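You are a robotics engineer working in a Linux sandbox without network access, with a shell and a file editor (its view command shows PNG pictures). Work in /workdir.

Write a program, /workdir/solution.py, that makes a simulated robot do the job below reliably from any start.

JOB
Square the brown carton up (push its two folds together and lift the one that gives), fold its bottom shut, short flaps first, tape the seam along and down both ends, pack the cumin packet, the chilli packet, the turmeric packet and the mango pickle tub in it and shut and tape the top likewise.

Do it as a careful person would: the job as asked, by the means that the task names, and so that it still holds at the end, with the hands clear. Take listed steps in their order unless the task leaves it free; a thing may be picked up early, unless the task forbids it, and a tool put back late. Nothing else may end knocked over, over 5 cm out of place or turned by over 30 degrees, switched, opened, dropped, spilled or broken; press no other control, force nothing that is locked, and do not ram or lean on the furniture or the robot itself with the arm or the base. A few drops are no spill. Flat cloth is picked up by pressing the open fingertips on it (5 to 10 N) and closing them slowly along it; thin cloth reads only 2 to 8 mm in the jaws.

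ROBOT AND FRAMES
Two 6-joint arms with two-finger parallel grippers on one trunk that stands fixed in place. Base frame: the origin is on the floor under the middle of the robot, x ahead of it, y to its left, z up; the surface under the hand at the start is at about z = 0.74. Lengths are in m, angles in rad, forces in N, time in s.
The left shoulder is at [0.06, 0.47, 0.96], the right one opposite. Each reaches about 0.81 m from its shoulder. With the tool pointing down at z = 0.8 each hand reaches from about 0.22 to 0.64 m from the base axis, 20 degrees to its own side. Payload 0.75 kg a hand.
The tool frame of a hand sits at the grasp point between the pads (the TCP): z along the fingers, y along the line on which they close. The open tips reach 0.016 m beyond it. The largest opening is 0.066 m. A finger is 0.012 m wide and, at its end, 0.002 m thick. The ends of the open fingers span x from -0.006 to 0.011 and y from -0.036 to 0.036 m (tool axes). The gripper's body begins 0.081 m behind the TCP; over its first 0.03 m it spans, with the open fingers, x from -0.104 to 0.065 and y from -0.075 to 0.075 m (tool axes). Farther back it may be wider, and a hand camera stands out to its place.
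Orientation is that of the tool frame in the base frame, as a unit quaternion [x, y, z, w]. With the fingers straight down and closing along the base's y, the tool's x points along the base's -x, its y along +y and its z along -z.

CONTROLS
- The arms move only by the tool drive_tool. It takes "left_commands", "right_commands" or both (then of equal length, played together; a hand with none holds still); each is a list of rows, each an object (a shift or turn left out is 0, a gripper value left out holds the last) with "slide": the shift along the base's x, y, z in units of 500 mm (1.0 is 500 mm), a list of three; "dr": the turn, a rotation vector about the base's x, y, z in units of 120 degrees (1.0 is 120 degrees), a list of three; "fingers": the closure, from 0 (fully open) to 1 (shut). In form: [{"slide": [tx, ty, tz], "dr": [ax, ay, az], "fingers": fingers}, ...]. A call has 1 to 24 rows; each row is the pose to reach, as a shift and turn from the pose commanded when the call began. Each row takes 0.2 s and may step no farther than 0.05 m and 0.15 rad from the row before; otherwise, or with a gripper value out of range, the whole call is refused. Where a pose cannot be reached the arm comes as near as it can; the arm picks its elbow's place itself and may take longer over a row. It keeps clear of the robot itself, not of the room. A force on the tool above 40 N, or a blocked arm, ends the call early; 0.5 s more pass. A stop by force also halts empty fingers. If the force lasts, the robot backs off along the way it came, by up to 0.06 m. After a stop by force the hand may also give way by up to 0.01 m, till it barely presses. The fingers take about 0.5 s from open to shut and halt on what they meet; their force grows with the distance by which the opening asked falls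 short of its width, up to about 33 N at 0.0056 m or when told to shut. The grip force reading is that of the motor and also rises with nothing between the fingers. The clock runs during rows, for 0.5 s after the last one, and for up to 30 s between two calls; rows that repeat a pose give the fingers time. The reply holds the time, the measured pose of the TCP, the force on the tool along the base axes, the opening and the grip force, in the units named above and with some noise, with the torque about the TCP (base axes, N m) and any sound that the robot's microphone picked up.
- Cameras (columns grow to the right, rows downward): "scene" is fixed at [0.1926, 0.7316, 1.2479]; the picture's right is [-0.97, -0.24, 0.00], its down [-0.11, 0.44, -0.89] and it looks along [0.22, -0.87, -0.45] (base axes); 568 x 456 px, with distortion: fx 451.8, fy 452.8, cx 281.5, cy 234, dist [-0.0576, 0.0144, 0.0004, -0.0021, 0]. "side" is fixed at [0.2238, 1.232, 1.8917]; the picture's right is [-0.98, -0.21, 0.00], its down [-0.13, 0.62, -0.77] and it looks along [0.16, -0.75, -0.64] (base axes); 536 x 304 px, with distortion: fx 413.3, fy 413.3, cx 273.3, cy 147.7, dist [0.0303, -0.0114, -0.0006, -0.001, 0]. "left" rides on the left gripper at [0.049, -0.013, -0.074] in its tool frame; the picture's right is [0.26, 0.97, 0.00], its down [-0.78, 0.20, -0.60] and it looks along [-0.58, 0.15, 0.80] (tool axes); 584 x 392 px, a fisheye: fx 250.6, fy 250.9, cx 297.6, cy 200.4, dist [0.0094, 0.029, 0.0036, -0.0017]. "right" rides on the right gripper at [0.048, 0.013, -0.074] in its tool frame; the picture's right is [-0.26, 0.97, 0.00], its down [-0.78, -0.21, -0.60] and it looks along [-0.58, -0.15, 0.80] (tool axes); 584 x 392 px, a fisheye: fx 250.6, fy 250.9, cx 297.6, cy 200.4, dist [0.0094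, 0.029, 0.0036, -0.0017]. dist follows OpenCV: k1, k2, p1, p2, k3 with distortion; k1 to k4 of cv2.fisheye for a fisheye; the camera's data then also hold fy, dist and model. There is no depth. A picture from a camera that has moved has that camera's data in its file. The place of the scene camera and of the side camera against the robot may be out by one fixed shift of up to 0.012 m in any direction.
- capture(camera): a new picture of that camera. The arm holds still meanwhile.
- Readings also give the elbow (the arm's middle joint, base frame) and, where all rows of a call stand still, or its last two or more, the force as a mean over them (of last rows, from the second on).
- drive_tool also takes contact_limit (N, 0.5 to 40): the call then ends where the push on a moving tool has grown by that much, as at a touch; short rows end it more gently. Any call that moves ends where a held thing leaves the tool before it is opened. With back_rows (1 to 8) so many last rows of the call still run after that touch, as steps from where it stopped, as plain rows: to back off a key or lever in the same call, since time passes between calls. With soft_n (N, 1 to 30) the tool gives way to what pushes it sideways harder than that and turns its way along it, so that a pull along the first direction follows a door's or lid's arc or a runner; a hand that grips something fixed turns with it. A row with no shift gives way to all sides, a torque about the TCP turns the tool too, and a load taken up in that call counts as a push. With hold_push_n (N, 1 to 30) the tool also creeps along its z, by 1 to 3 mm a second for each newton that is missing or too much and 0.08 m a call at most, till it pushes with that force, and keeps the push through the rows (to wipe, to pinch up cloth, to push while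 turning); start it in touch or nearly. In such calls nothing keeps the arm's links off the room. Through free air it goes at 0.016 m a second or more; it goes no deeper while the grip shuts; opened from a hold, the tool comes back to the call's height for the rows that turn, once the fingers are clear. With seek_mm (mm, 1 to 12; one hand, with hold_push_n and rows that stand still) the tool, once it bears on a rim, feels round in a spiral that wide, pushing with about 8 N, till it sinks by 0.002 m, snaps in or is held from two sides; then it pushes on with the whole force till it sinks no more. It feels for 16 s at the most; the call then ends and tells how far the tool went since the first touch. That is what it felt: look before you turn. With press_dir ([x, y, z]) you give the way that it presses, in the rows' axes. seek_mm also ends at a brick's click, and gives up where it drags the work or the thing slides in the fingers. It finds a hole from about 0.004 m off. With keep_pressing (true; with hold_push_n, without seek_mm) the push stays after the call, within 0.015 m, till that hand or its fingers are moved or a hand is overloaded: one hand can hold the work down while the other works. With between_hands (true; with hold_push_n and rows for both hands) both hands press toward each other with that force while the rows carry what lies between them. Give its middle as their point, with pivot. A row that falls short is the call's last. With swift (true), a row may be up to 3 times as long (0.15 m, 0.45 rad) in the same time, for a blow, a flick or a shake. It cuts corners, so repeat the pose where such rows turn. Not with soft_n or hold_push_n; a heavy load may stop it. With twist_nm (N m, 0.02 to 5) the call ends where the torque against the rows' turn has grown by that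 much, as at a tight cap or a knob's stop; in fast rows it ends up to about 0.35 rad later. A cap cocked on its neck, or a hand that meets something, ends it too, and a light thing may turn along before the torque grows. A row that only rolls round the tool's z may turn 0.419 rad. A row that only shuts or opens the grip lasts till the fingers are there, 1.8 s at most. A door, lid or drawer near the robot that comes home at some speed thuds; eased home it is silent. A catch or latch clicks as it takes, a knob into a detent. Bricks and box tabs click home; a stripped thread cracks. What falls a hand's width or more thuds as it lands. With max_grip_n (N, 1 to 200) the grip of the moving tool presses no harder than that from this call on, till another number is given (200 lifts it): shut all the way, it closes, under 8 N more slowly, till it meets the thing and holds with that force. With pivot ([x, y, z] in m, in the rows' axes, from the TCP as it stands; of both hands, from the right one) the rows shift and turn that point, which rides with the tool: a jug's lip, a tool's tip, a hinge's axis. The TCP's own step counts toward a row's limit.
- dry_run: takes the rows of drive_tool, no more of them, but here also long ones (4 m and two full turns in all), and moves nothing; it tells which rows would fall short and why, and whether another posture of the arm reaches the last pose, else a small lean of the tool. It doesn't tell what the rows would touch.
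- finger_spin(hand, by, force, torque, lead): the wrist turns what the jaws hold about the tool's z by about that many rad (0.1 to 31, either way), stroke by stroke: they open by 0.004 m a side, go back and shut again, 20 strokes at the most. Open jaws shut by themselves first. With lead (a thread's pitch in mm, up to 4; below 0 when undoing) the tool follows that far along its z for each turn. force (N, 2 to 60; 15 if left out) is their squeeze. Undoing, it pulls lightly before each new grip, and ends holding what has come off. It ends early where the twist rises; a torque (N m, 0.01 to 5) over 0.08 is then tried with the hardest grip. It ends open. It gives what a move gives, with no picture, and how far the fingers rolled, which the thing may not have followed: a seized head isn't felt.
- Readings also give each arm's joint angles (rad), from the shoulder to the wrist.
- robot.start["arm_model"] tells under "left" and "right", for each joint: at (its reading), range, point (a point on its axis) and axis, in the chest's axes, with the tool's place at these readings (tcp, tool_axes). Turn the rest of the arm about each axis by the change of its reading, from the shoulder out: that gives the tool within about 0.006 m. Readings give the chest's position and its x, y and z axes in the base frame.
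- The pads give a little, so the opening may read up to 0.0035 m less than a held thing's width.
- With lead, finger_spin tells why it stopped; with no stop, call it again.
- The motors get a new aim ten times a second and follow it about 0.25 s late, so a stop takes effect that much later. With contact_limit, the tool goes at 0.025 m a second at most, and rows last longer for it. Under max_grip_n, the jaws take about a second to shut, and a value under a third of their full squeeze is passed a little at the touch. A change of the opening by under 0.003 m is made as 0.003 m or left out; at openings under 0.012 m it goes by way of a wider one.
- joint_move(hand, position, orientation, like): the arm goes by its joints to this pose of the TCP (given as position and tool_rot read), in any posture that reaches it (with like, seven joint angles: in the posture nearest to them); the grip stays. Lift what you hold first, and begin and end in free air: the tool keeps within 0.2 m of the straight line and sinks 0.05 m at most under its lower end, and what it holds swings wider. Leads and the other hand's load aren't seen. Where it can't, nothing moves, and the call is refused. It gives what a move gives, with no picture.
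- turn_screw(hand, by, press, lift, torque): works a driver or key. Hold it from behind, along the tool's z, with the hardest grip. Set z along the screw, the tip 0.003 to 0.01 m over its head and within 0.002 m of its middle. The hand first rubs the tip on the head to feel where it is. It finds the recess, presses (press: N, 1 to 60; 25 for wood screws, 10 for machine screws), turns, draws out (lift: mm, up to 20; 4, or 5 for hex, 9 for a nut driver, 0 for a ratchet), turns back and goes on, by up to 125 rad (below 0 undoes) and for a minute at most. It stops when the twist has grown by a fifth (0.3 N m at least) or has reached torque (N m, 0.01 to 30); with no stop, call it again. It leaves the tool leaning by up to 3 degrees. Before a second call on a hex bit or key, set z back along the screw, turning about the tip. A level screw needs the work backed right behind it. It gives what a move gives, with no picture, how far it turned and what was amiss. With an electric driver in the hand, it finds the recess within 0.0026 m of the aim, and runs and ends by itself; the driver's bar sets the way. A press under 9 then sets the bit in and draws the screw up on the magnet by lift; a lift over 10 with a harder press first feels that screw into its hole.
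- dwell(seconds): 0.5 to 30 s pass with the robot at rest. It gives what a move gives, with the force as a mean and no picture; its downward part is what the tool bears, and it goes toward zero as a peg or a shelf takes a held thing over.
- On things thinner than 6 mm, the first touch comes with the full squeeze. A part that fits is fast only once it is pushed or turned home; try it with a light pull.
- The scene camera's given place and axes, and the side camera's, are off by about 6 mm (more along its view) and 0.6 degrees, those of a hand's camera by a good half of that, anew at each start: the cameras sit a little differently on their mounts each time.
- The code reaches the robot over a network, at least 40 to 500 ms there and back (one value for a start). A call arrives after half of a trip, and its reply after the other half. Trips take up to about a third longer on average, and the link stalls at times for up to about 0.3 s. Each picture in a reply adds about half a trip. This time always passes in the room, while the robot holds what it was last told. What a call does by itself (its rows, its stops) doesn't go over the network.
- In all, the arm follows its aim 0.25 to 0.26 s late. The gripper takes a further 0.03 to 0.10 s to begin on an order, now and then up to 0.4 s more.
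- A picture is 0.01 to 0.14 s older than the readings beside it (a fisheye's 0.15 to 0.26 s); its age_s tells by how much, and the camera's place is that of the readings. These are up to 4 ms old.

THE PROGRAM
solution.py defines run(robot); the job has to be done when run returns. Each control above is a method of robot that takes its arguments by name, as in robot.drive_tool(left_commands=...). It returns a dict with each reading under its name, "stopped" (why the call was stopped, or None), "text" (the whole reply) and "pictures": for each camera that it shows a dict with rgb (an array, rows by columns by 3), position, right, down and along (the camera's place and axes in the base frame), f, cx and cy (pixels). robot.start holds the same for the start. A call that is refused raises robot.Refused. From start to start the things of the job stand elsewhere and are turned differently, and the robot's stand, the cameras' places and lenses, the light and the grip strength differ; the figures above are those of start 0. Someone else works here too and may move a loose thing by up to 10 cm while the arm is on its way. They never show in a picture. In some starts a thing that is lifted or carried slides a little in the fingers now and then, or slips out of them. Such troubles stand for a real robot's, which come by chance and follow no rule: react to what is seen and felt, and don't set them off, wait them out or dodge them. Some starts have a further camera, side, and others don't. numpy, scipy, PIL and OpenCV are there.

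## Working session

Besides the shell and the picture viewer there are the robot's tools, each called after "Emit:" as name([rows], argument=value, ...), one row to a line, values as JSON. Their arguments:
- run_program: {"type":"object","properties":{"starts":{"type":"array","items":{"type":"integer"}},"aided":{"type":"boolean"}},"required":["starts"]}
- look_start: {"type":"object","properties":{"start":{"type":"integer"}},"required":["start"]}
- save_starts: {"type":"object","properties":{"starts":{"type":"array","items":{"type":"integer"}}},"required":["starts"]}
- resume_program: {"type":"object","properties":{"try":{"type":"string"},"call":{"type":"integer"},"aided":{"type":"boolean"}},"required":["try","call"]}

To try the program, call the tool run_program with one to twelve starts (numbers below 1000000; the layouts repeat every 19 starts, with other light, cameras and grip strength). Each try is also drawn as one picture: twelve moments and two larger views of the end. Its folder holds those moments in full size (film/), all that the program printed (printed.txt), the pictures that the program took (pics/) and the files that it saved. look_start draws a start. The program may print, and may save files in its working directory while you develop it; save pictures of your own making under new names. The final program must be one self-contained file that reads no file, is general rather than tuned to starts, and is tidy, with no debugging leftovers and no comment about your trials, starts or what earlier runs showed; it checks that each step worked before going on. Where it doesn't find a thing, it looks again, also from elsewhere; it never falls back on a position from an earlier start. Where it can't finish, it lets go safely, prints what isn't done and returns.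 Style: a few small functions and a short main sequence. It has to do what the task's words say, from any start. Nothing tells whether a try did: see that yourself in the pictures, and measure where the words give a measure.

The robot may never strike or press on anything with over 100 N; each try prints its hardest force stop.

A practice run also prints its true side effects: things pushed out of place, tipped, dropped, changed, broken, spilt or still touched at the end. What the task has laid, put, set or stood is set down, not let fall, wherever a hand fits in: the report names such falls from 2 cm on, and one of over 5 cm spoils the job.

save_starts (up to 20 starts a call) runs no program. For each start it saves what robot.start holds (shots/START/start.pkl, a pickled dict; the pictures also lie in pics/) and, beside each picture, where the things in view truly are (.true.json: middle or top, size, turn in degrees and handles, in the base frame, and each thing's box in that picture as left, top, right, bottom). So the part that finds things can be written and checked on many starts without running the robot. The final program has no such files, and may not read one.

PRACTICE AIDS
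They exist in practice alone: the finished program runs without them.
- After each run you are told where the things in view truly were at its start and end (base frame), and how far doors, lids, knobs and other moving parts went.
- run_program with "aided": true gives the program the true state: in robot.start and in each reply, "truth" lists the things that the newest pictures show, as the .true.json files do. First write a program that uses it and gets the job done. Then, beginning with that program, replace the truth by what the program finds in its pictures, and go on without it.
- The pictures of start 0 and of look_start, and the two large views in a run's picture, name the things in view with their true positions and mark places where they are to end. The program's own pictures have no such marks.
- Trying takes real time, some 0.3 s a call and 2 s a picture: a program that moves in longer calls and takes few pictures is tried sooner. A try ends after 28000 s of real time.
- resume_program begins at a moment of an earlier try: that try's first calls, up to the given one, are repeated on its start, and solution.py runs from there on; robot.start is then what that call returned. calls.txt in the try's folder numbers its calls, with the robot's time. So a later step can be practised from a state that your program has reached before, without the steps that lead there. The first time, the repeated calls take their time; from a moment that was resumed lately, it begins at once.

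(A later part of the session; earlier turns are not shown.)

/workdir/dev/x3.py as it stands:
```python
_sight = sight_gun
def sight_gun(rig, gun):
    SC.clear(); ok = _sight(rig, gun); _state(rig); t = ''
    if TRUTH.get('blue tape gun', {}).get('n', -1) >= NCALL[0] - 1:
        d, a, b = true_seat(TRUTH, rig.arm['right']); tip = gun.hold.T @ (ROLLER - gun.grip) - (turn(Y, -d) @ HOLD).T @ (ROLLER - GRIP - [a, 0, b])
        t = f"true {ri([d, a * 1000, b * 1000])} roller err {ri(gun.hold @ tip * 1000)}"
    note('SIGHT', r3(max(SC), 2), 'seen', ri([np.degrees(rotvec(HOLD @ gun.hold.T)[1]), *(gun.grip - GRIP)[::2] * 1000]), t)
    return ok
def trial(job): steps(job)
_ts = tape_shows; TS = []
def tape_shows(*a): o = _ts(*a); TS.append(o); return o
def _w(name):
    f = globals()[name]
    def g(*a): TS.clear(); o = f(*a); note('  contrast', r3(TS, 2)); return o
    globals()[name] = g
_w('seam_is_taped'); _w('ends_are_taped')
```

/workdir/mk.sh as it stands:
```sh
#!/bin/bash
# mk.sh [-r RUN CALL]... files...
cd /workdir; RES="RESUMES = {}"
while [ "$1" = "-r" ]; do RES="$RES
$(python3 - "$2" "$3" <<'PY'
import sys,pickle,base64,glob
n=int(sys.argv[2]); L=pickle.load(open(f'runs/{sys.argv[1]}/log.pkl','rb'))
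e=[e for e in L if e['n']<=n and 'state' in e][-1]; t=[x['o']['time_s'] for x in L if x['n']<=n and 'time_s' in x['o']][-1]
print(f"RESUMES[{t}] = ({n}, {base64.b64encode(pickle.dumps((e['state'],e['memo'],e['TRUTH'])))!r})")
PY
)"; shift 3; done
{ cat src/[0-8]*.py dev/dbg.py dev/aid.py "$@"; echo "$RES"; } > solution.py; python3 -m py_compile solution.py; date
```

```bash
cd /workdir && cat src/40_squaring.py src/50_closing.py src/60_taping.py
```

```text
# ---------------------------------------------------------------- squaring the carton up and turning it

def feel_down(rig, *hands):
    """Lowers hands in small steps till each bears on something."""
    for _ in range(12):
        rig.move(**{hand: [(rig.arm[hand].aim[0] - Z * 0.003, None)] for hand in hands}, free=False)
        hands = [hand for hand in hands if rig.arm[hand].p[2] - rig.arm[hand].aim[0][2] < 0.0015 or rig.arm[hand].force[2] < 9]
        if not hands:
            return
    raise Stopped('nothing was felt under the fingers')


def slide_flat(rig, flat, goal):
    """Both hands press on the flat carton and slide it to the goal, with its folds pointing away."""
    def spot(hand, share):
        return flat.middle + (goal - flat.middle) * share + turn(Z, flat.yaw * (1 - share)) @ [0, 0.05 if hand == 'left' else -0.1, 0.009]

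    def pose(hand, share, up, down=0.0, along=0.0):
        R, way = turn(Z, flat.yaw * (1 - share)) @ leaning(Y * SIDE[hand], 20), spot(hand, 1) - spot(hand, 0)
        return *touching(spot(hand, share) + Z * up, R, Z, 0.046), way / max(np.linalg.norm(way), 0.02) * along - Z * down

    rig.travel(*both(pose, (0, 0.08)), fingers=dict(left=0.3, right=0.3))
    rig.move(*both(pose, (0, 0.014)))
    rig.move(*both(pose, (0, 0, 9)), free=False, step=0.01)
    rig.move(*both(pose, (0.2, 0, 9, 8), (1, 0, 9, 8)), free=False, step=0.012, spin=0.05)
    rig.move(*both(pose, (1, 0.05)), free=False)
    flat.moved(goal, 0)


def fold_at(corner):
    """Where the fold that gives stands from the hinge of its wall."""
    return turn(X, -corner) @ -Y * WIDTH


def wedge_under(rig, flat):
    """The left hand backs the left fold; the right slides along the table till it meets the right fold."""
    def pose(hand, up, gap=0.0):
        if hand == 'left':
            return touching(flat.at(0, LENGTH / 2 + 0.01, up), frame(-Y - Z, Y), Z)
        return touching(flat.at(0, -LENGTH / 2 - WIDTH - 0.017 + gap, up), leaning(Y, 31), Z)

    right = rig.arm['right']
    rig.travel(*both(pose, (0.05,)), fingers=dict(left=1, right=1))
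    rig.move(*both(pose, (0.011,)), step=0.015)
    feel_down(rig, *HANDS)
    table = right.p[2] - pose('right', 0)[0][2]
    rig.go('right', pose('right', table + 0.002), free=False)
    rig.go('right', pose('right', table + 0.001, 0.004), step=0.004)
    level = right.aim[0][2]
    for _ in range(8):
        rig.go('right', (right.aim[0] + [0, 0.008, (level - right.p[2]) * 0.6], None), free=False, step=0.004)
        if right.aim[0][1] - right.p[1] > 0.007:
            return
    raise Stopped('the fold was not felt')


def square_up(rig, flat):
    """Pushes the folds together, lifts the right one, and bends the corners well past square so that they stay."""
    def lift(corner, push, down=0.0):
        return hinge + fold_at(corner), None, unit(Y * LENGTH - fold_at(corner)) * push - Z * down

    def top(corner, up, push=0.0):
        point = flat.at(0, -0.02, 2 * CARD + up) + fold_at(corner)
        return *tip_at(point, frame(turn(X, -36) @ -Z, Y)), -Z * push

    left, right = rig.arm['left'], rig.arm['right']
    wedge_under(rig, flat)
    hinge = right.p - fold_at(2)
    for corner, push in ((2, 15), (10, 20), (20, 18), (35, 15), (50, 14)):
        rig.move([(None, None, -Y * push * 0.7)], [lift(corner, push)], free=False, step=0.008)
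    rig.move([(None, None, -Y * 4)], [lift(corner, 7) for corner in (60, 70, 80, 88)], free=False, step=0.014)
    rig.move([(None, None)], [lift(90, 5, 8)], free=False, step=0.014)
    rig.go('left', (left.aim[0] + [0, 0.02, 0.015], None), (left.aim[0] + [0, 0.05, 0.17], None), top(94, 0.03), top(94, 0.012))
    feel_down(rig, 'left')
    up = left.p[2] - top(90, 0)[0][2]
    rig.move([top(corner, up, 8) for corner in (100, 104)], [lift(corner, 3.5, 1) for corner in (96, 100)], free=False, step=0.012)
    rig.go('right', (right.p + [0, -0.02, 0.015], None), (right.p + [0, -0.1, 0.05], None), free=False)
    rig.go('left', *[top(corner, up, 8) for corner in (112, 120, 128, 136)], free=False, step=0.012)
    rig.robot.dwell(seconds=3)
    rig.go('left', top(125, up, 4), top(112, up, 3), top(100, up + 0.002), top(94, up + 0.008), top(94, up + 0.05), free=False, step=0.016)
    flat.opened(88)


def roll_carton(rig, start, yaw, half, rolls, lift, end, closure):
    """Clamps the carton between the hands' fingertips, lifts it, rolls it about their line and sets it down."""
    def pose(hand, middle, roll, yaw=0.0, gap=0.0):
        inward, s = turn(Z, yaw) @ Y * SIDE[hand], SIDE[hand]
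        return *tip_at(middle - inward * (half + gap), turn(Z, yaw / 2) @ turn(Y, roll) @ frame(s * Y, s * Z)), inward * 10 * (gap == 0)

    first, last = rolls
    high = np.array([end[0], end[1], start[2] + lift])
    rig.travel(*both(pose, (start + Z * 0.15, first, yaw, 0.03)), fingers=dict(left=closure, right=closure))
    rig.move(*both(pose, (start, first, yaw, 0.016)))
    rig.move(*both(pose, (start, first, yaw)), free=False, step=0.008)
    rig.move(*both(pose, (start + Z * 0.05, first, yaw), (high, first + 15)), free=False, step=0.015)
    rig.move(*both(pose, (high, (first + last) / 2), (high, last - 10)), free=False)
    rig.move(*both(pose, (end + Z * 0.015, last)), free=False, step=0.015)
    rig.move(*both(pose, (end - Z * 0.003, last)), free=False, step=0.005)
    rig.move(*both(pose, (end, last, 0, 0.025)), free=False, step=0.01)
    rig.move(*both(pose, (end + Z * 0.15, last, 0, 0.04)), free=False)


def stand_up(rig, flat):
    """Stands the squared carton on its top flaps, its bottom up."""
    start = flat.at(0, -0.087 / np.tan(np.radians(flat.corner)), 0.094)
    end = np.array([0.335, start[1], TABLE + FLAP + HEIGHT / 2 - 0.001])
    roll_carton(rig, start, flat.yaw, LENGTH / 2 + CARD, (-60, 30), 0.085, end, 0)


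def turn_over(rig, box, goal):
    roll_carton(rig, box.middle + Z * 0.09, box.yaw, WIDTH / 2 + CARD, (0, 180), 0.1, goal + Z * 0.087, 0.7)
    box.moved(goal, 0)


# ---------------------------------------------------------------- folding the flaps

def fold_short_flaps(rig, box):
    """With the seam across the table, bends both short flaps well past level, so that they stay nearly shut."""
    def pose(hand, angle, off=0.0, radius=0.05):
        s, inward = SIDE[hand], box.axes[:, 0] * SIDE[hand]
        point, normal = box.flap(2 + int(s), angle, radius, s * 0.02)
        R = turn(box.axes[:, 0], -12) @ turn(np.cross(Z, inward), -np.interp(angle, [0, 45, 125], [42, 36, 22])) @ frame(-Z, box.axes[:, 0])
        return *touching(point + normal * off, R, normal), -normal * 3 * (off == 0)

    rig.travel(*both(pose, (0, 0.04, 0.11)), fingers=dict(left=1, right=1))
    rig.move(*both(pose, (0, 0.018)))
    rig.move(*both(pose, *[(angle,) for angle in np.linspace(5, 130, 9)]), free=False, step=0.013)
    rig.robot.dwell(seconds=8)
    rig.move(*both(pose, (105,), (85,), (68, 0.004), (60, 0.03), (60, 0.08)), free=False, step=0.02)
    box.flaps[[1, 3]] = 76


def fold_far_flap(rig, box, pincher):
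    """One hand holds the short flaps level while the other bends the far long flap over them."""
    holder, inward = HANDS[pincher == 'left'], box.axes[:, 0] * SIDE[pincher]

    def hold(up):
        return tip_at(box.at(0, 0.028, up), leaning(-box.axes[:, 1], 4) @ turn(Z, 180))

    def pinch(angle, depth):
        point, normal = box.flap(0, angle, 0.058)
        return tip_at(point - normal * CARD / 2 - inward * (0.101 - depth), frame(inward, normal * SIDE[pincher]))

    rig.travel(**{holder: [hold(0.1)], pincher: [pinch(0, -0.07)]}, fingers=dict(left=0, right=0))
    rig.move(**{holder: [hold(0.045)], pincher: [pinch(0, -0.02)]})
    rig.go(holder, hold(-0.018), free=False, step=0.01)
    rig.go(pincher, pinch(0, 0.018), step=0.015)
    rig.go(pincher, fingers=1, free=False)
    rig.go(pincher, *[pinch(angle, 0.018) for angle in (15, 30, 45)], free=False, spin=0.09)
    rig.go(holder, hold(0.09), free=False)
    rig.go(pincher, *[pinch(angle, 0.018) for angle in (60, 78)], free=False, spin=0.09)
    rig.robot.dwell(seconds=5)
    rig.go(pincher, *[pinch(angle, 0.018) for angle in (60, 45)], free=False)
    rig.go(pincher, fingers=0.7, free=False)
    rig.go(pincher, pinch(45, -0.05), free=False)
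    rig.go(pincher, (rig.arm[pincher].p + Z * 0.1, None), free=False)
    box.flaps[:] = 42, 88, 0, 88


def swing(rig, box, goal, by):
    """The left hand takes the upright near or left flap and slides the carton to the goal, turning it by so many degrees."""
    def pose(share, up):
        Q = turn(Z, box.yaw + 90 + by * share)
        return box.at(z=up) + (goal - box.middle) * share + Q @ X * (WIDTH + CARD) / 2, Q @ leaning(-Y, 10)

    park(rig, 'right')
    rig.travel([pose(0, 0.115)], fingers=dict(left=0.2))
    rig.go('left', pose(0, 0.055), step=0.015)
    rig.go('left', fingers=1, free=False)
    rig.go('left', *[pose(share, 0.057) for share in np.linspace(0.1, 1, 10)], free=False, step=0.015, spin=0.08)
    rig.go('left', fingers=0.3, free=False)
    rig.go('left', pose(1, 0.12))
    box.moved(goal, box.yaw + by)


def fold_long_flaps(rig, box):
    """With the seam pointing away, one right finger presses its flap shut and the other backs the wall against the left hand."""
    def left(angle, off=0.0, push=0.0, radius=0.063):
        point, normal = box.flap(2, angle, radius - angle / 12000)
        return *touching(point + normal * off, leaning(-box.axes[:, 1], 46), normal), -normal * push

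    def right(angle, off=0.0, down=0.0, inward=0.0, radius=0.056):
        point, normal = box.flap(0, angle, radius)
        R = box.axes @ turn(X, 30) @ leaning(X, 8)
        return *tip_at(point + normal * (off + 0.001) - R[:, 1] * 0.033, R), box.axes @ [0, inward, -down]

    rig.travel([left(0, 0.04, radius=0.11)], [right(20, 0.05, radius=0.11)], fingers=dict(left=1, right=0))
    rig.move([left(0, 0.015)], [right(30, 0.015)])
    rig.go('right', *[right(angle) for angle in (40, 55, 70, 85)], right(90, 0, 18), free=False, step=0.014)
    rig.move([left(angle, 0, 6) for angle in range(0, 91, 15)], [right(90, 0, 18, 7 * np.cos(np.radians(angle))) for angle in range(0, 91, 15)],
             free=False, step=0.012)
    rig.move([left(90, 0, 10)], [right(90, 0, 10)], free=False)
    rig.robot.dwell(seconds=6)
    rig.move(*[[pose(70), pose(50, 0.008), pose(40, 0.06)] for pose in (left, right)], free=False, step=0.02)
    box.flaps[:] = 52, 88, 52, 88


def hold_seam(rig, box):
    """The left hand's open fingers press both long flaps down at the near end."""
    def pose(up):
        return touching(box.at(-0.08, 0, 0.002 + up), leaning(box.axes[:, 0], 25), Z, 0.066)

    rig.travel([pose(0.09)], fingers=dict(left=0))
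    rig.go('left', pose(0.06))
    rig.go('left', pose(0.008), (*pose(0), -Z * 18), free=False, step=0.012)
    box.flaps[:] = 90


def hold_edge(rig, box):
    """The left hand leaves the seam to the tape and holds the carton down by its left flap."""
    def pose(up):
        return touching(box.at(0, 0.06, 0.003 + up), box.axes @ turn(X, -40) @ leaning(X, 10), Z)

    p = rig.arm['left'].p + Z * 0.02
    rig.go('left', (p, None), free=False)
    rig.go('left', (p + box.axes @ [0, 0.08, 0.02], None), pose(0.03), fingers=1)
    rig.go('left', pose(0.005), (*pose(0), -Z * 14), step=0.01, free=False)


# ---------------------------------------------------------------- the tape gun

# In the gun's own axes as it lies: x from the handle to the nose, z up.
GRIP, ROLLER, NOSE, BALANCE = np.array([[-0.045, -0.017, -0.007], [0.141, -0.051, 0], [0.15, -0.051, -0.029], [0.03, -0.005, -0.005]])
HOLD = frame(turn(Y, -38) @ -Z, -Y)
ROLLER_RADIUS, GUN_WEIGHT = 0.0115, 4.2
TAPE = np.array([*disc(0.036, 0.008, 0.0535, (-0.024, 0.024)), block([0.107, -0.0115, 0], turn(Z, -62), (0.101, 0.001, 0.048))])
END = LENGTH / 2 + CARD + ROLLER_RADIUS


def tipped(gun, angle, back=0.0, yaw=0.0, up=0.0):
    """The hand on the handle of the gun, which is raised by an angle on its nose; the nose lies so far back from its place."""
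    G = turn(Z, yaw) @ gun.axes @ turn(Y, angle)
    return gun.at(NOSE[0] - back, NOSE[1] + yaw * 0.0005, up) + G @ (gun.grip - NOSE), G @ gun.hold


def take_gun(rig, gun):
    """Raises the gun on its nose before it is lifted, so that it hangs from the fingers and doesn't turn in them."""
    gun.grip, gun.hold, middle = GRIP, HOLD, gun.middle
    rig.travel(None, [tipped(gun, 0, up=0.22)], fingers=dict(right=0))
    rig.go('right', tipped(gun, 0, up=0.08))
    if not recognise(rig, gun, [rig.look('right')], 1.1, wobble=WOBBLE / 100) or np.linalg.norm(gun.middle - middle) > 0.03:
        raise Stopped('the tape gun is not where it was')
    rig.go('right', tipped(gun, 0, up=0.04))
    rig.go('right', tipped(gun, 0), step=0.015)
    rig.go('right', fingers=1, free=False, max_grip_n=200)
    if not 0.012 < rig.arm['right'].opening < 0.03:
        raise Stopped('the tape gun was missed')
    rig.go('right', *[(*tipped(gun, *step), Z * 3) for step in ((10, 0.003), (25, 0.018), (40, 0.047), (55, 0.087, -6))], free=False)
    rig.arm['right'].carry(GUN_WEIGHT, HOLD.T @ (BALANCE - GRIP), HOLD.T @ (ROLLER - GRIP))
    rig.go('right', tipped(gun, 66, 0.115, -30), tipped(gun, 76, 0.145, -55, 0.006), tipped(gun, 80, 0.16, -68, 0.11))


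def put_gun(rig, gun):
    """Stands the gun on its nose and draws the handle back and down, since a steep gun that is pushed ahead jams."""
    rig.go('right', tipped(gun, 80, 0.15, -68, 0.11), tipped(gun, 76, 0.12, -55, 0.018))
    rig.go('right', tipped(gun, 72, 0.113, -48, 0.002), free=False, step=0.008)
    rig.arm['right'].carry(GUN_WEIGHT / 2)
    rig.go('right', *[tipped(gun, *step) for step in ((60, 0.116, -25), (42, 0.116, -4), (28, 0.06), (15, 0.015), (5, 0.002), (0,))],
           free=False, step=0.015)
    rig.arm['right'].carry()
    rig.go('right', fingers=0, free=False)
    rig.go('right', tipped(gun, 0, up=0.04), tipped(gun, 0, up=0.22), free=False)


def roll(rig, box, gun, *way, free=False, **options):
    """Takes the roller through steps, each (along, up, lean[, push forward, push down, across]); gives where it is read to be.

    The arm drifts sideways where it pushes and where it is far out."""
    def pose(along, up, lean, forward=0.0, down=0.0, across=0.0):
        G = box.axes @ turn(Y, -lean) @ np.column_stack([-Z, X, -Y])
        drift = max(along, 0) * 0.08 - forward / 1000
        return origin + box.axes @ [along, across - drift, up] + G @ (gun.grip - ROLLER), G @ gun.hold, box.axes @ [forward, 0, -down]

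    arm, origin = rig.arm['right'], box.at(z=0.003 + ROLLER_RADIUS)
    rig.go('right', *[pose(*step) for step in way], free=free, **options)
    return (arm.p + arm.R @ gun.hold.T @ (ROLLER - gun.grip) - origin) @ box.axes


def sight_gun(rig, gun):
    """Finds in the left camera how far the gun has turned and slid in the fingers; tells whether it was seen."""
    def seat(droop, ahead, above):
        return GRIP + [ahead, 0, above], turn(Y, -droop) @ HOLD

    def tape(values):
        grip, hold = seat(*values)
        return placed(TAPE, arm.p - arm.R @ hold.T @ grip, arm.R @ hold.T)

    arm, outlines = rig.arm['right'], [Outline(rig.look('left'), TINTS['tape'])]
    values, share = max((fit(rig, tape, [droop, 0, 0], [5, 0.008, 0.004], outlines) for droop in (0, 7, 14, -7)), key=lambda found: found[1])
    if share > 0.6:
        gun.grip, gun.hold = seat(*values)
    return share > 0.6


def unwound(rig):
    """How often the tape was heard to unwind since it last snapped."""
    return rig.heard.split('snap')[-1].count('rip')


def tape_far_end(rig, box, gun):
    """Rolls up the far wall till the tape is heard to unwind, and on over the edge."""
    steer = partial(roll, rig, box, gun)
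    steer((END + 0.02, 0.04, 0, 0, 0, -0.12))
    for push in (7, 10):
        steer((END + 0.02, 0.025, 0), free=True)
        if not sight_gun(rig, gun):
            raise Stopped('the tape gun was not seen in the hand')
        steer((END + 0.022, -0.02, -8), (END + 0.022, -0.074, -8), (END + 0.018, -0.068, -8), free=True)
        steer((END + 0.012, -0.064, -8), free=True)
        rig.heard = ''
        steer((END - 0.003, -0.058, -8, -push, -3), (END - 0.003, -0.02, -8, -push, -3), step=0.004)
        if unwound(rig):
            break
        steer((END + 0.02, -0.02, -8))
    else:
        raise Stopped('the tape did not take')
    steer((END - 0.005, -0.01, -8, -4, -3), step=0.004)
    for up in np.arange(0, 0.022, 0.004):
        if steer((END - 0.018, up, -6, -2, -2), step=0.005)[0] < END - 0.025:
            break
    if steer((END - 0.03, up, -5), (END - 0.032, -0.002, -4, 0, 8), (END - 0.075, -0.002, 3, 0, 10), step=0.008)[0] > END - 0.055:
        raise Stopped('the roller did not get over the far edge')
    sight_gun(rig, gun)


def tape_near_end(rig, box, gun):
    """Rolls along the seam and down the near wall, and tips the blade onto the tape; tells whether the strip is in one piece."""
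    steer = partial(roll, rig, box, gun)
    steer((0.11 - END, -0.002, 10, 0, 10), (0.06 - END, -0.002, 25, 0, 8), (0.025 - END, 0, 52, 0, 6), (0.006 - END, 0, 57, 0, 5),
          step=0.008, spin=0.06)
    for out in (0.005, 0.012, 0.019):
        low = -0.04 - steer((-END - out, -0.006, 59, 0, 2), (-END - out, -0.02, 62), step=0.005)[2]
        if steer((-END - out, low, 63), (0.002 - END, low - 0.004, 65, 6), (0.002 - END, -0.056, 66, 6), step=0.004)[2] < -0.04:
            break
    else:
        raise Stopped('the roller did not get over the near edge')
    whole = 'snap' not in rig.heard and unwound(rig) > 7
    steer((0.002 - END, -0.056, 42, 4), (-0.028 - END, -0.052, 40), step=0.008, spin=0.05)
    steer((-0.038 - END, 0.05, 32), step=0.02)
    return whole


def tape_seam(rig, box, gun, rest):
    """Tapes the seam and lays the gun down as rest lies, also if the taping was stopped."""
    locate(rig, gun)
    park(rig, 'left')
    take_gun(rig, gun)
    try:
        hold_seam(rig, box)
        tape_far_end(rig, box, gun)
        hold_edge(rig, box)
        box.taped = tape_near_end(rig, box, gun)
    except Failed:
        draw_back(rig, 'right', TABLE + box.rim + 0.25)
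        raise
    finally:
        rig.go('left', (rig.arm['left'].p + box.axes @ [0, 0.02, 0.05], None), free=False)
        if rig.arm['right'].opening > 0.012:
            roll(rig, box, gun, (0, 0.09, 10, 0, 0, -0.12), (0.06, 0.06, 0, 0, 0, -0.2))
            gun.moved(rest.middle, rest.yaw)
            put_gun(rig, gun)


def tape_shows(camera, box, along, up):
    """How much warmer the carton's middle looks than the bare card on both sides of it."""
    spots = [[box.at(along, y + d, up) for d in np.linspace(-0.008, 0.008, 9)] for y in (-0.052, 0, 0.052)]
    return np.median(camera.sample(camera.tint[..., 0], spots), 1) @ [-0.5, 1, -0.5]


def seam_is_taped(rig, box):
    rig.travel([viewpoint('left', box.at(), 35 - box.yaw, 50)], fingers=dict(left=0))
    camera = rig.look('left')
    return sum(tape_shows(camera, box, along, 0.004) > 0.3 for along in np.linspace(-0.09, 0.09, 7)) > 4


def ends_are_taped(rig, box):
    """On the walls the tape mirrors the table and looks only a little warmer than the card."""
    wall = LENGTH / 2 + CARD
    rig.travel([viewpoint('left', box.at(-wall, 0, -0.02), 30 - box.yaw, 40, 0.2, aside=42)],
               [viewpoint('right', box.at(wall, 0, -0.02), 135 + box.yaw, 45, 0.18, aside=42)], fingers=dict(left=0, right=0))
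    cameras = {-wall: rig.look('left'), wall: rig.look('right')}
    return all(max(tape_shows(camera, box, along, up) for up in (-0.015, -0.025)) > 0.05 for along, camera in cameras.items())
```

```bash
cd /workdir && cat src/70_packing.py src/80_job.py; ls src; cat dev/aid.py
```

```text
# ---------------------------------------------------------------- packing

def hand_points():
    """Points on the open fingers, the gripper's body, its cameras and the wrist, in tool axes."""
    points = [(x, s * y, 0.016 - d) for d in np.arange(0, 0.09, 0.012) for s in (-1, 1)
              for x in (-0.006 - d / 4, 0.011 + d / 7) for y in (0.033, 0.036 + d / 2)]
    points += product((-0.032, 0.032), np.linspace(-0.075, 0.075, 7), (-0.081, -0.11))
    points += product((-0.104, 0.065), (-0.025, 0, 0.025), (-0.075, -0.1, -0.13))
    return np.array(points + list(product((-0.04, 0.04), (-0.035, 0.035), np.linspace(-0.12, -0.24, 5))))


def clearance(points, blocks):
    half = np.linalg.norm(blocks[:, :, :3], axis=1)[:, None]
    beyond = np.abs((points - blocks[:, None, :, 3]) @ (blocks[:, :, :3] / half)) - half
    return (np.linalg.norm(np.maximum(beyond, 0), axis=2) + np.minimum(beyond.max(2), 0)).min()


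def grasp_pose(thing, grasp, back=0.0, up=0.0):
    """A slanted hand is shifted so that its fingers pass the thing's upper edges with equal room."""
    ahead, heading, lean, roll, skew = grasp
    along = turn(Z, heading + thing.yaw) @ X
    toward, side = turn(Z, skew) @ along, np.cross(Z, along)
    R = turn(toward, roll) @ leaning(toward, lean)
    point = thing.middle + along * ahead + side * (side @ R[:, 2]) * 0.008 + Z * (thing.height - abs(roll) * 0.0002 + up)
    return tip_at(point - R[:, 2] * back, R)


def grasp_cost(thing, hand, grasp, others):
    """Grows with an awkward hand, a stretched arm and a want of room."""
    p, R = grasp_pose(thing, grasp)
    q, before = (joints_for(hand, p - R[:, 2] * back, R, np.array([0, 0, 0, 0, 1.0, 0])) for back in (0, 0.05))
    if min(joint_margin(q), joint_margin(before)) < 0.03 or min(q[4], before[4]) < 0.18:
        return np.inf
    top = np.array(list(product((-1, 0, 1), (-1, 1), [1], [1]))) @ thing.bulk().T
    forearm = np.linspace(*chain(hand, q)[3][2:4], 10) - Z * 0.035
    points = np.vstack([top, forearm, *[p + (hand_points() - Z * back) @ R.T for back in (0, 0.025, 0.05)]])
    room = clearance(points, np.array([slab((0, 1), (-1, 1), (0.6, TABLE)), *[other.bulk() for other in others]]))
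    stretch = np.linalg.norm(p - HAND * R[:, 2] - shoulder(hand))
    awkward = [(grasp[2] - 25) / 12, grasp[3] / 12, grasp[4] / 14]
    tight = [(stretch - 0.55) / 0.015, (0.012 - room) / 0.004, (0.2 - joint_margin(q)) / 0.04, (0.35 - q[4]) / 0.05]
    return np.sum(np.square([*awkward, *np.maximum(tight, 0)])) + 0.2 * abs(q[5])


def plan_grasp(thing, others, grasps, hands=HANDS):
    """The best of the grasps, with its cost and its hand."""
    return min((grasp_cost(thing, hand, grasp, others), hand, grasp) for hand in hands for grasp in grasps)


def approach(rig, thing, hand, grasp):
    """Takes the open hand close to the thing and aims anew from there."""
    park(rig, HANDS[hand == 'left'])
    rig.travel(**{hand: [in_reach(hand, *grasp_pose(thing, grasp, 0.05, 0.17))]}, fingers={hand: 0})
    rig.go(hand, grasp_pose(thing, grasp, 0.05, 0.04), grasp_pose(thing, grasp, 0.05))
    middle, yaw = thing.middle, thing.yaw
    if not recognise(rig, thing, [rig.look(hand)], 1.1, wobble=CLOSE) or np.linalg.norm(thing.middle - middle) > 0.025:
        raise Stopped(f'the {thing.name} is not where it was')
    thing.yaw = yaw if isinstance(thing, Tub) else yaw + (thing.yaw - yaw + 90) % 180 - 90


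def holds(rig, thing, hand):
    return -0.016 < rig.arm[hand].opening - thing.width < 0.006


def grip(rig, thing, hand, grasp):
    arm = rig.arm[hand]
    rig.go(hand, grasp_pose(thing, grasp, 0.04))
    rig.go(hand, grasp_pose(thing, grasp), step=0.012)
    if arm.p[2] > arm.aim[0][2] + 0.009:
        raise Stopped(f'a finger came down on the {thing.name}')
    rig.go(hand, fingers=1, free=False, max_grip_n=15)
    if not holds(rig, thing, hand):
        raise Stopped(f'the {thing.name} was missed')


def let_go(rig, thing, hand, grasp, up=0.0):
    rig.go(hand, fingers=0, free=False, max_grip_n=200)
    rig.go(hand, grasp_pose(thing, grasp, 0.03, up + 0.02), in_reach(hand, *grasp_pose(thing, grasp, 0.03, 0.2)), free=False)


def plan_slide(thing, others):
    """A hand, and the places and grasps on the way along which it slides the thing to where it can be taken well."""
    def stage(share, first, x, y):
        there = copy(thing)
        there.moved(thing.middle + ([x, y, TABLE] - thing.middle) * share, thing.yaw)
        return there, (0, first[1], first[2] + (25 - first[2]) * share * isinstance(thing, Packet), 0, 0)

    plain, plans = [grasp for grasp in thing.grasps if grasp[2:] == (25, 0, 0)], []
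    firsts = [plan_grasp(thing, others, list(product([0], range(0, 360, 10), range(18, 61, 7), [0], [0])), [hand]) for hand in HANDS]
    for x, y in product((0.49, 0.51, 0.53, 0.55), thing.middle[1] + np.linspace(-0.18, 0.18, 19)):
        after = plan_grasp(stage(1, plain[0], x, y)[0], others, plain)[0] + 15 * np.linalg.norm([x, y, TABLE] - thing.middle)
        for cost, hand, first in firsts if after < 50 else ():
            way = [stage(share, first, x, y) for share in np.linspace(0, 1, 5)]
            plans.append((after + np.mean([grasp_cost(there, hand, grasp, others) for there, grasp in way]), hand, first, x, y))
    cost, hand, *plan = min(plans, default=(np.inf, None))
    if cost == np.inf:
        raise Failed(f'the {thing.name} is out of reach')
    return hand, lambda share: stage(share, *plan)


def draw_near(rig, thing, others):
    """Slides a thing that lies awkwardly: the tub in the grip, a packet under the pressing fingertips."""
    hand, stage = plan_slide(thing, others)
    grasp = stage(0)[1]
    approach(rig, thing, hand, grasp)
    way = [stage(share) for share in np.linspace(0, 1, 5)]
    if isinstance(thing, Tub):
        up = 0.0
        grip(rig, thing, hand, grasp)
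        rig.go(hand, *[grasp_pose(*step, up=0.004) for step in way], grasp_pose(*way[-1]), free=False, step=0.012)
    else:
        up, pull = thing.size[2] - thing.height + 0.004, unit(way[-1][0].middle - thing.middle) * 3
        rig.go(hand, grasp_pose(thing, grasp, 0, up + 0.015), fingers=0.65)
        rig.go(hand, (*grasp_pose(thing, grasp, 0, up), -Z * 6), free=False, step=0.006)
        rig.go(hand, *[(*grasp_pose(*step, up=up), pull - Z * 6) for step in way[1:]], free=False, step=0.012)
        rig.go(hand, grasp_pose(*way[-1], up=up + 0.025), free=False)
    let_go(rig, way[-1][0], hand, way[-1][1], up)
    thing.moved(way[-1][0].middle, thing.yaw)


def inside(box, hand, along, across, up):
    """The fingertips over the floor of the carton, which stands with its seam across the table; across is away from the robot."""
    toward = -box.axes[:, 1] * np.sign(across)
    lean = 25 if across > 0 else np.interp(up, [0.15, 0.21], [25, 8])
    return in_reach(hand, *tip_at(box.at(along, -across, 0.0075 - box.rim + up), leaning(toward, lean)))


def place(rig, box, thing, hand, along, across):
    """Lowers the thing between the flaps, sets it on the floor, slides a packet to the far wall and lets go."""
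    over, middle, height = partial(inside, box, hand), np.sign(across) * 0.018, thing.height
    rig.go(hand, in_reach(hand, rig.arm[hand].aim[0] * [1, 1, 0] + Z * 1.02, rig.arm[hand].aim[1]))
    rig.travel(**{hand: [over(along / 2, middle, 0.255)]})
    rig.go(hand, over(along / 2, middle, 0.215))
    rig.go(hand, over(along, middle, 0.168), over(along, across, 0.152), over(along, across, 0.07), free=across > 0, step=0.015)
    rig.go(hand, over(along, across, height + 0.012), free=False, step=0.015)
    rig.go(hand, over(along, across, height + 0.001), over(along, across + 0.01 * (across > 0), height + 0.001), free=False, step=0.005)
    rig.go(hand, fingers=0.05, free=False, max_grip_n=200)
    if along:
        push_aside(rig, hand, over, along, across)
    rig.go(hand, over(0, across * 0.9, 0.1), over(0, across * 0.9, 0.152), over(0, middle, 0.235), free=False)


def push_aside(rig, hand, over, along, across):
    """The fingers go down shut beside the packet and open, so that they push it to the end of the carton."""
    side, near = np.sign(along), across - 0.008
    rig.go(hand, over(along, across, 0.058), free=False)
    rig.go(hand, over(-side * 0.021, near, 0.058), fingers=1)
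    rig.go(hand, over(-side * 0.021, near, 0.024), free=False, step=0.01)
    rig.go(hand, over(-side * 0.009, near, 0.024), free=False, step=0.006)
    rig.go(hand, *[over(side * s, near, 0.024) for s in np.linspace(-0.006, 0.015, 8)], fingers=(1, 0), free=False)
    rig.go(hand, over(0, near, 0.043), fingers=0.3, free=False)


def is_packed(rig, box, thing):
    """Looks down into the carton for the thing's tint."""
    hand = min(HANDS, key=lambda hand: np.linalg.norm(rig.arm[hand].p - box.middle))
    rig.travel(**{hand: [viewpoint(hand, box.at(z=-0.05), 80, 80, 0.36)]}, fingers={hand: 0})
    camera = rig.look(hand)
    floor = grid((-0.1, 0.1), (-0.07, 0.07), thing.levels[-1] + 0.0075, CELL) @ box.axes.T + box.middle
    return (camera.sample(thing.outline(camera).vote, floor) > 0).sum() * CELL ** 2 > 0.0008


def carry(rig, box, thing, hand, grasp, spot):
    """Lifts the gripped thing into the carton; if that is stopped, it goes back to where it lay."""
    try:
        rig.go(hand, grasp_pose(thing, grasp, 0, 0.03), step=0.012)
        rig.go(hand, in_reach(hand, *grasp_pose(thing, grasp, 0.03, 0.12)))
        if not holds(rig, thing, hand):
            raise Stopped(f'the {thing.name} slipped')
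        place(rig, box, thing, hand, *spot)
    except Failed:
        if rig.arm[hand].shut and holds(rig, thing, hand):
            draw_back(rig, hand, 1.02)
            rig.travel(**{hand: [in_reach(hand, *grasp_pose(thing, grasp, 0, up)) for up in (0.24, 0.12)]})
            rig.go(hand, grasp_pose(thing, grasp, 0, 0.02), grasp_pose(thing, grasp), free=False, step=0.012)
            let_go(rig, thing, hand, grasp)
        raise


def pack(rig, box, thing, goods, gun, spot):
    """Puts one thing into the carton at a spot of its floor; the other goods still lie on the table."""
    others = [box, gun, *goods]
    for slides_left in (2, 1, 0):
        locate(rig, thing, *goods)
        cost, hand, grasp = plan_grasp(thing, others, thing.grasps)
        if cost < (12, 8, 5)[slides_left]:
            approach(rig, thing, hand, grasp)
            grip(rig, thing, hand, grasp)
            return carry(rig, box, thing, hand, grasp, spot)
        if slides_left:
            draw_near(rig, thing, others)
    raise Stopped(f'the {thing.name} lies too awkwardly')


# ---------------------------------------------------------------- the job

def ensure(rig, what, step, done, carton=None):
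    """Repeats a step till it is seen to be done, with a fresh look at the carton after each try."""
    for _ in range(4):
        try:
            step()
        except Stopped as why:
            print(f'{what}: {why}')
            withdraw(rig)
        if carton:
            locate(rig, carton)
        if done():
            return
    raise Failed(f'could not {what}')


class Job:
    """The steps of the job. Places on the table are reckoned from where the tape gun lay."""

    def __init__(self, rig):
        self.rig, self.flat, self.gun = rig, LyingCarton(), Gun()
        self.box = self.home = None

    def place(self, x, left_of_gun, y=0.0):
        """A place on the table at x and y, or farther left to keep its distance from the gun."""
        return np.array([x, max(self.home.middle[1] + left_of_gun, y), TABLE])

    def square(self):
        rig, flat = self.rig, self.flat
        calibrate(rig, flat)
        locate(rig, self.gun)
        self.home = copy(self.gun)
        goal = self.place(0.335, 0.355)

        def lies_ready():
            return np.linalg.norm(flat.middle - goal) < 0.015 and abs(flat.yaw) < 3.5

        def open_up():
            if not lies_ready():
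                ensure(rig, 'slide the flat carton', lambda: slide_flat(rig, flat, goal), lies_ready, flat)
            square_up(rig, flat)

        ensure(rig, 'square the carton up', open_up, lambda: abs(flat.corner - 90) < 12, flat)
        self.box = Carton(goal, 90, upright=False)

        def stands():
            if not search(rig, self.box):
                return True
            locate(rig, flat)

        ensure(rig, 'stand the carton up', lambda: stand_up(rig, flat), stands)

    def bring(self, goal, yaw, near=0.02, straight=7):
        """Slides the standing carton by a long flap till it is near a place and a heading."""
        box = self.box

        def there():
            return np.linalg.norm(box.middle - goal) < near and abs(box.yaw - yaw) < straight

        if not there():
            ensure(self.rig, 'move the carton', lambda: swing(self.rig, box, goal, (yaw - box.yaw + 135) % 180 - 135), there, box)

    def shut(self, pincher, start, end, yaw):
        rig, box = self.rig, self.box
        self.bring(start, 90, 0.04, 12)
        ensure(rig, 'fold the short flaps', lambda: fold_short_flaps(rig, box), lambda: min(box.flaps[1::2]) > 55, box)
        ensure(rig, 'fold the first long flap', lambda: fold_far_flap(rig, box, pincher), lambda: box.flaps[0] > 25, box)
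        self.bring(end, yaw, 0.018, 5)
        ensure(rig, 'fold the long flaps', lambda: fold_long_flaps(rig, box), lambda: min(box.flaps) > 35, box)

    def tape(self, rest):
        rig, box = self.rig, self.box
        ensure(rig, 'tape the seam', lambda: tape_seam(rig, box, self.gun, rest),
               lambda: box.taped and seam_is_taped(rig, box) and ends_are_taped(rig, box), box)

    def shut_bottom(self):
        self.shut('right', self.place(0.325, 0.35), self.place(0.32, 0.21, -0.005), -20)

    def tape_bottom(self):
        aside = copy(self.home)
        aside.middle = aside.middle - Y * 0.03
        self.tape(aside)

    def turn_over(self):
        """The carton has the same outline either way up, but only its bottom is taped."""
        rig, box = self.rig, self.box
        ensure(rig, 'turn the carton over', lambda: turn_over(rig, box, self.place(0.335, 0.3)), lambda: not seam_is_taped(rig, box), box)
        self.box = Carton(box.middle, box.yaw, upright=True)

    def pack(self):
        rig, box = self.rig, self.box
        goods = [Packet('cumin packet'), Packet('chilli packet'), Packet('turmeric packet'), Tub('mango pickle tub')]
        for k, spot in enumerate(((0.02, 0.044), (-0.02, 0.044), (0, 0.045), (0, -0.058))):
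            self.bring(np.array([0.305, 0, TABLE]), 90, 0.025, 8)
            thing, rest = goods[k], goods[k + 1:]
            ensure(rig, f'pack the {thing.name}', lambda: pack(rig, box, thing, rest, self.gun, spot), lambda: is_packed(rig, box, thing), box)

    def shut_top(self):
        self.shut('left', np.array([0.305, 0, TABLE]), self.place(0.385, 0.21), -25)

    def tape_top(self):
        self.tape(self.home)


STEPS = {'square the carton up': Job.square, 'fold the bottom shut': Job.shut_bottom, 'tape the bottom': Job.tape_bottom,
         'turn the carton over': Job.turn_over, 'pack the goods': Job.pack, 'fold the top shut': Job.shut_top, 'tape the top': Job.tape_top}


def run(robot):
    rig = Rig(robot)
    job, todo = Job(rig), list(STEPS)
    try:
        while todo:
            STEPS[todo[0]](job)
            todo.pop(0)
        park(rig, *HANDS)
    except (Failed, robot.Refused) as why:
        print(f'Stopped: {why}. Not done: {", ".join(todo)}.')
        withdraw(rig)
10_motion.py
20_camera.py
30_things.py
40_squaring.py
50_closing.py
60_taping.py
70_packing.py
80_job.py
def true_roller(T, R):
    t = T['blue tape gun']; c, h = np.array(t['centre']), np.array(t['handles'][0])
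    d = unit(c - h); gy = -unit(R[:, 1] - d * (d @ R[:, 1])); gz = np.cross(d, gy)
    G = turn(gz, -np.degrees(np.arctan2(0.017, 0.094))) @ np.column_stack([d, gy, gz])
    return c + G @ ROLLER, G
def true_seat(T, arm):
    p, G = true_roller(T, arm.R); g = (arm.R @ HOLD.T).T @ G; G = arm.R @ HOLD.T @ turn(Y, np.degrees(np.arctan2(-g[2, 0], g[0, 0])))
    s = ROLLER + G.T @ (arm.p - p) - GRIP
    return np.degrees(np.arctan2(-g[2, 0], g[0, 0])), s[0], s[2]
```

```bash
cd /workdir && ./mk.sh dev/x3.py
```

```text
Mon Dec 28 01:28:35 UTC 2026
```

Emit:
run_program(starts=[229,231,232,233,234,235,237,239,240,242,243,244], aided=true)

```text
start 229: the program ran to its end; ended at 938 s after 471 calls; force stops 0; side effects: none; picture: runs/065_start229/film.png
truly, at the start (base frame, m): brown carton middle [0.385, 0.07, 0.742], turned -90.0 degrees; cumin packet middle [0.585, 0.12, 0.758], turned -87.0 degrees; brown carton inside top [0.34, 0.07, 0.818], turned -90.0 degrees; chilli packet middle [0.585, 0.037, 0.758], turned -89.0 degrees; turmeric packet middle [0.585, -0.047, 0.758], turned -93.0 degrees; mango pickle tub middle [0.578, -0.144, 0.774], turned -76.0 degrees; brown carton left wall middle [0.385, 0.1, 0.748], turned to 2.0 degrees (shut 90.0, open 0.0); brown carton left bottom flap middle [0.3, 0.1, 0.748], turned to 0.0 degrees (shut 90.0, open 0.0); brown carton left top flap middle [0.47, 0.1, 0.748], turned to 0.0 degrees (shut 90.0, open 0.0); brown carton front bottom flap middle [0.296, 0.07, 0.742], turned to 0.0 degrees (shut 90.0, open 0.0); brown carton back bottom flap middle [0.296, -0.08, 0.751], turned to 0.0 degrees (shut 90.0, open 0.0); brown carton right bottom flap middle [0.3, -0.11, 0.744], turned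 to -0.0 degrees (shut 90.0, open 0.0); brown carton back wall middle [0.385, -0.08, 0.751], turned to 178.0 degrees (shut 90.0, open 0.0); brown carton front top flap middle [0.474, 0.07, 0.742], turned to 0.0 degrees (shut 90.0, open 0.0); brown carton right wall middle [0.385, -0.11, 0.744], turned to 2.0 degrees (shut 90.0, open 0.0); blue tape gun middle [0.419, -0.267, 0.769], turned 0.0 degrees
truly, at the end (base frame, m): brown carton middle [0.365, -0.063, 0.792], turned 156.0 degrees; cumin packet middle [0.426, -0.038, 0.765], turned 156.0 degrees; brown carton inside top [0.396, 0.007, 0.748], turned 156.0 degrees; chilli packet middle [0.31, 0.013, 0.765], turned 158.0 degrees; turmeric packet middle [0.378, -0.011, 0.763], turned 157.0 degrees; mango pickle tub middle [0.409, 0.05, 0.777], turned -42.0 degrees; blue tape gun middle [0.417, -0.273, 0.769], turned -2.0 degrees; brown carton right top flap middle [0.332, 0.036, 0.839], turned to 90.0 degrees (shut 90.0, open 0.0); brown carton front top flap middle [0.381, -0.029, 0.843], turned to 90.3 degrees (shut 90.0, open 0.0); brown carton back top flap middle [0.408, 0.044, 0.843], turned to 90.3 degrees (shut 90.0, open 0.0); brown carton right wall middle [0.296, 0.051, 0.792], turned to 88.3 degrees (shut 90.0, open 0.0); brown carton back wall middle [0.423, 0.079, 0.792], turned to 91.7 degrees (shut 90.0, open 0.0); brown carton left top flap middle [0.457, -0.021, 0.839], turned to 90.0 degrees (shut 90.0, open 0.0); brown carton right bottom flap middle [0.332, 0.036, 0.745], turned to 89.7 degrees (shut 90.0, open 0.0); brown carton left wall middle [0.492, -0.035, 0.792], turned to 88.3 degrees (shut 90.0, open 0.0); brown carton front bottom flap middle [0.381, -0.028, 0.742], turned to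 90.0 degrees (shut 90.0, open 0.0)
truly, parts that move: brown carton left wall turns from 90 (shut) to 0 (open) degrees: 2 at the start, 2 to 135 on the way, 88.3 at the end; brown carton left bottom flap turns from 90 (shut) to 0 (open) degrees: 0 at the start, 0 to 131.3 on the way, 89.7 at the end; brown carton left top flap turns from 90 (shut) to 0 (open) degrees: 0 at the start, 0 to 130.5 on the way, 90 at the end; brown carton front bottom flap turns from 90 (shut) to 0 (open) degrees: 0 at the start, -0.8 to 90.3 on the way, 90 at the end; brown carton back bottom flap turns from 90 (shut) to 0 (open) degrees: 0 at the start, -1 to 90.3 on the way, 90 at the end; brown carton right bottom flap turns from 90 (shut) to 0 (open) degrees: -0 at the start, -0 to 133.5 on the way, 89.7 at the end; brown carton back wall turns from 90 (shut) to 0 (open) degrees: 178 at the start, 45 to 178 on the way, 91.7 at the end; brown carton front top flap turns from 90 (shut) to 0 (open) degrees: 0 at the start, -1.4 to 90.3 on the way, 90.3 at the end

start 231: the program ran to its end; ended at 83 s after 57 calls; force stops 1, the hardest at 40 N; side effects: none; picture: runs/065_start231/film.png
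truly, at the start (base frame, m): brown carton middle [0.395, 0.065, 0.742], turned -116.0 degrees; cumin packet middle [0.609, 0.125, 0.758], turned -64.0 degrees; brown carton inside top [0.354, 0.084, 0.818], turned -116.0 degrees; chilli packet middle [0.612, 0.04, 0.758], turned -90.0 degrees; turmeric packet middle [0.612, -0.037, 0.758], turned -84.0 degrees; mango pickle tub middle [0.64, -0.129, 0.774], turned 52.0 degrees; brown carton back wall middle [0.329, -0.07, 0.751], turned to 178.0 degrees (shut 90.0, open 0.0); brown carton right wall middle [0.316, -0.097, 0.744], turned to 2.0 degrees (shut 90.0, open 0.0); brown carton back top flap middle [0.409, -0.109, 0.751], turned to 0.0 degrees (shut 90.0, open 0.0); brown carton right top flap middle [0.393, -0.134, 0.744], turned to -0.0 degrees (shut 90.0, open 0.0); brown carton back bottom flap middle [0.249, -0.031, 0.751], turned to 0.0 degrees (shut 90.0, open 0.0); brown carton right bottom flap middle [0.24, -0.06, 0.744], turned to -0.0 degrees (shut 90.0, open 0.0); brown carton left bottom flap middle [0.331, 0.129, 0.748], turned to 0.0 degrees (shut 90.0, open 0.0); brown carton front bottom flap middle [0.315, 0.104, 0.742], turned to 0.0 degrees (shut 90.0, open 0.0); blue tape gun middle [0.421, -0.26, 0.769], turned 4.0 degrees; brown carton left wall middle [0.408, 0.092, 0.748], turned to 2.0 degrees (shut 90.0, open 0.0)
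truly, at the end (base frame, m): brown carton middle [0.337, 0.102, 0.742], turned -93.0 degrees; cumin packet middle [0.609, 0.125, 0.758], turned -64.0 degrees; brown carton inside top [0.292, 0.105, 0.818], turned -93.0 degrees; chilli packet middle [0.612, 0.04, 0.758], turned -90.0 degrees; turmeric packet middle [0.612, -0.037, 0.758], turned -84.0 degrees; mango pickle tub middle [0.64, -0.129, 0.774], turned 52.0 degrees; brown carton right wall middle [0.327, -0.078, 0.744], turned to 2.0 degrees (shut 90.0, open 0.0); brown carton back wall middle [0.329, -0.047, 0.751], turned to 178.0 degrees (shut 90.0, open 0.0); brown carton right bottom flap middle [0.243, -0.073, 0.744], turned to -0.0 degrees (shut 90.0, open 0.0); brown carton left wall middle [0.338, 0.133, 0.748], turned to 2.0 degrees (shut 90.0, open 0.0); brown carton right top flap middle [0.412, -0.082, 0.744], turned to 0.0 degrees (shut 90.0, open 0.0); brown carton back bottom flap middle [0.24, -0.043, 0.751], turned to 0.0 degrees (shut 90.0, open 0.0); blue tape gun middle [0.421, -0.26, 0.769], turned 4.0 degrees; brown carton left top flap middle [0.423, 0.128, 0.748], turned to 0.0 degrees (shut 90.0, open 0.0); brown carton left bottom flap middle [0.253, 0.137, 0.748], turned to 0.0 degrees (shut 90.0, open 0.0); brown carton back top flap middle [0.418, -0.052, 0.751], turned to 0.0 degrees (shut 90.0, open 0.0)
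truly, parts that move: brown carton back wall turns from 90 (shut) to 0 (open) degrees: 178 at the start, 178 to 178 on the way, 178 at the end; brown carton right wall turns from 90 (shut) to 0 (open) degrees: 2 at the start, 2 to 2 on the way, 2 at the end; brown carton back top flap turns from 90 (shut) to 0 (open) degrees: 0 at the start, 0 to 0 on the way, 0 at the end; brown carton right top flap turns from 90 (shut) to 0 (open) degrees: -0 at the start, -0 to -0 on the way, 0 at the end; brown carton back bottom flap turns from 90 (shut) to 0 (open) degrees: 0 at the start, 0 to 0 on the way, 0 at the end; brown carton right bottom flap turns from 90 (shut) to 0 (open) degrees: -0 at the start, -0 to -0 on the way, -0 at the end; brown carton left bottom flap turns from 90 (shut) to 0 (open) degrees: 0 at the start, 0 to 0 on the way, 0 at the end; brown carton front bottom flap turns from 90 (shut) to 0 (open) degrees: 0 at the start, 0 to 0.1 on the way, 0.1 at the end
square the carton up: nothing was felt under the fingers
Stopped('stopped in row 1 (right hand): the force on the tool passed its limit at 40 N (the readings are from after the stop); the commanded pose is now the measured one')

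start 232: the program ran to its end; ended at 825 s after 447 calls; force stops 3, the hardest at 40 N; side effects: none; picture: runs/065_start232/film.png
truly, at the start (base frame, m): brown carton middle [0.324, 0.039, 0.742], turned -80.0 degrees; cumin packet middle [0.566, 0.15, 0.758], turned -139.0 degrees; brown carton inside top [0.28, 0.032, 0.818], turned -80.0 degrees; chilli packet middle [0.566, 0.027, 0.758], turned -84.0 degrees; turmeric packet middle [0.535, -0.048, 0.758], turned -87.0 degrees; mango pickle tub middle [0.61, -0.126, 0.774], turned 177.0 degrees; brown carton back wall middle [0.349, -0.108, 0.751], turned to 178.0 degrees (shut 90.0, open 0.0); brown carton back bottom flap middle [0.262, -0.123, 0.751], turned to 0.0 degrees (shut 90.0, open 0.0); brown carton back top flap middle [0.437, -0.093, 0.751], turned to 0.0 degrees (shut 90.0, open 0.0); brown carton left wall middle [0.319, 0.069, 0.748], turned to 2.0 degrees (shut 90.0, open 0.0); brown carton front bottom flap middle [0.236, 0.024, 0.742], turned to 0.0 degrees (shut 90.0, open 0.0); brown carton left bottom flap middle [0.235, 0.055, 0.748], turned to 0.0 degrees (shut 90.0, open 0.0); brown carton front top flap middle [0.411, 0.055, 0.742], turned to 0.0 degrees (shut 90.0, open 0.0); brown carton left top flap middle [0.402, 0.084, 0.748], turned to 0.0 degrees (shut 90.0, open 0.0); blue tape gun middle [0.454, -0.262, 0.769], turned -3.0 degrees
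truly, at the end (base frame, m): brown carton middle [0.358, 0.06, 0.792], turned -61.0 degrees; cumin packet middle [0.291, 0.088, 0.765], turned -62.0 degrees; brown carton inside top [0.29, 0.023, 0.748], turned -61.0 degrees; chilli packet middle [0.356, -0.035, 0.765], turned -59.0 degrees; turmeric packet middle [0.321, 0.035, 0.761], turned -61.0 degrees; mango pickle tub middle [0.267, -0.006, 0.803], turned -24.0 degrees; brown carton back top flap middle [0.226, -0.02, 0.882], turned to -0.6 degrees (shut 90.0, open 0.0); brown carton left top flap middle [0.26, 0.081, 0.84], turned to 88.4 degrees (shut 90.0, open 0.0); brown carton front top flap middle [0.339, 0.05, 0.875], turned to 34.1 degrees (shut 90.0, open 0.0); brown carton right top flap middle [0.324, -0.041, 0.845], turned to 81.6 degrees (shut 90.0, open 0.0); brown carton left wall middle [0.241, 0.114, 0.793], turned to 87.4 degrees (shut 90.0, open 0.0); brown carton back wall middle [0.226, -0.019, 0.793], turned to 92.6 degrees (shut 90.0, open 0.0); brown carton right wall middle [0.343, -0.074, 0.793], turned to 87.4 degrees (shut 90.0, open 0.0); brown carton left bottom flap middle [0.26, 0.081, 0.746], turned to 89.7 degrees (shut 90.0, open 0.0); brown carton back bottom flap middle [0.259, -0.001, 0.742], turned to 89.9 degrees (shut 90.0, open 0.0); brown carton right bottom flap middle [0.323, -0.041, 0.746], turned to 89.7 degrees (shut 90.0, open 0.0)
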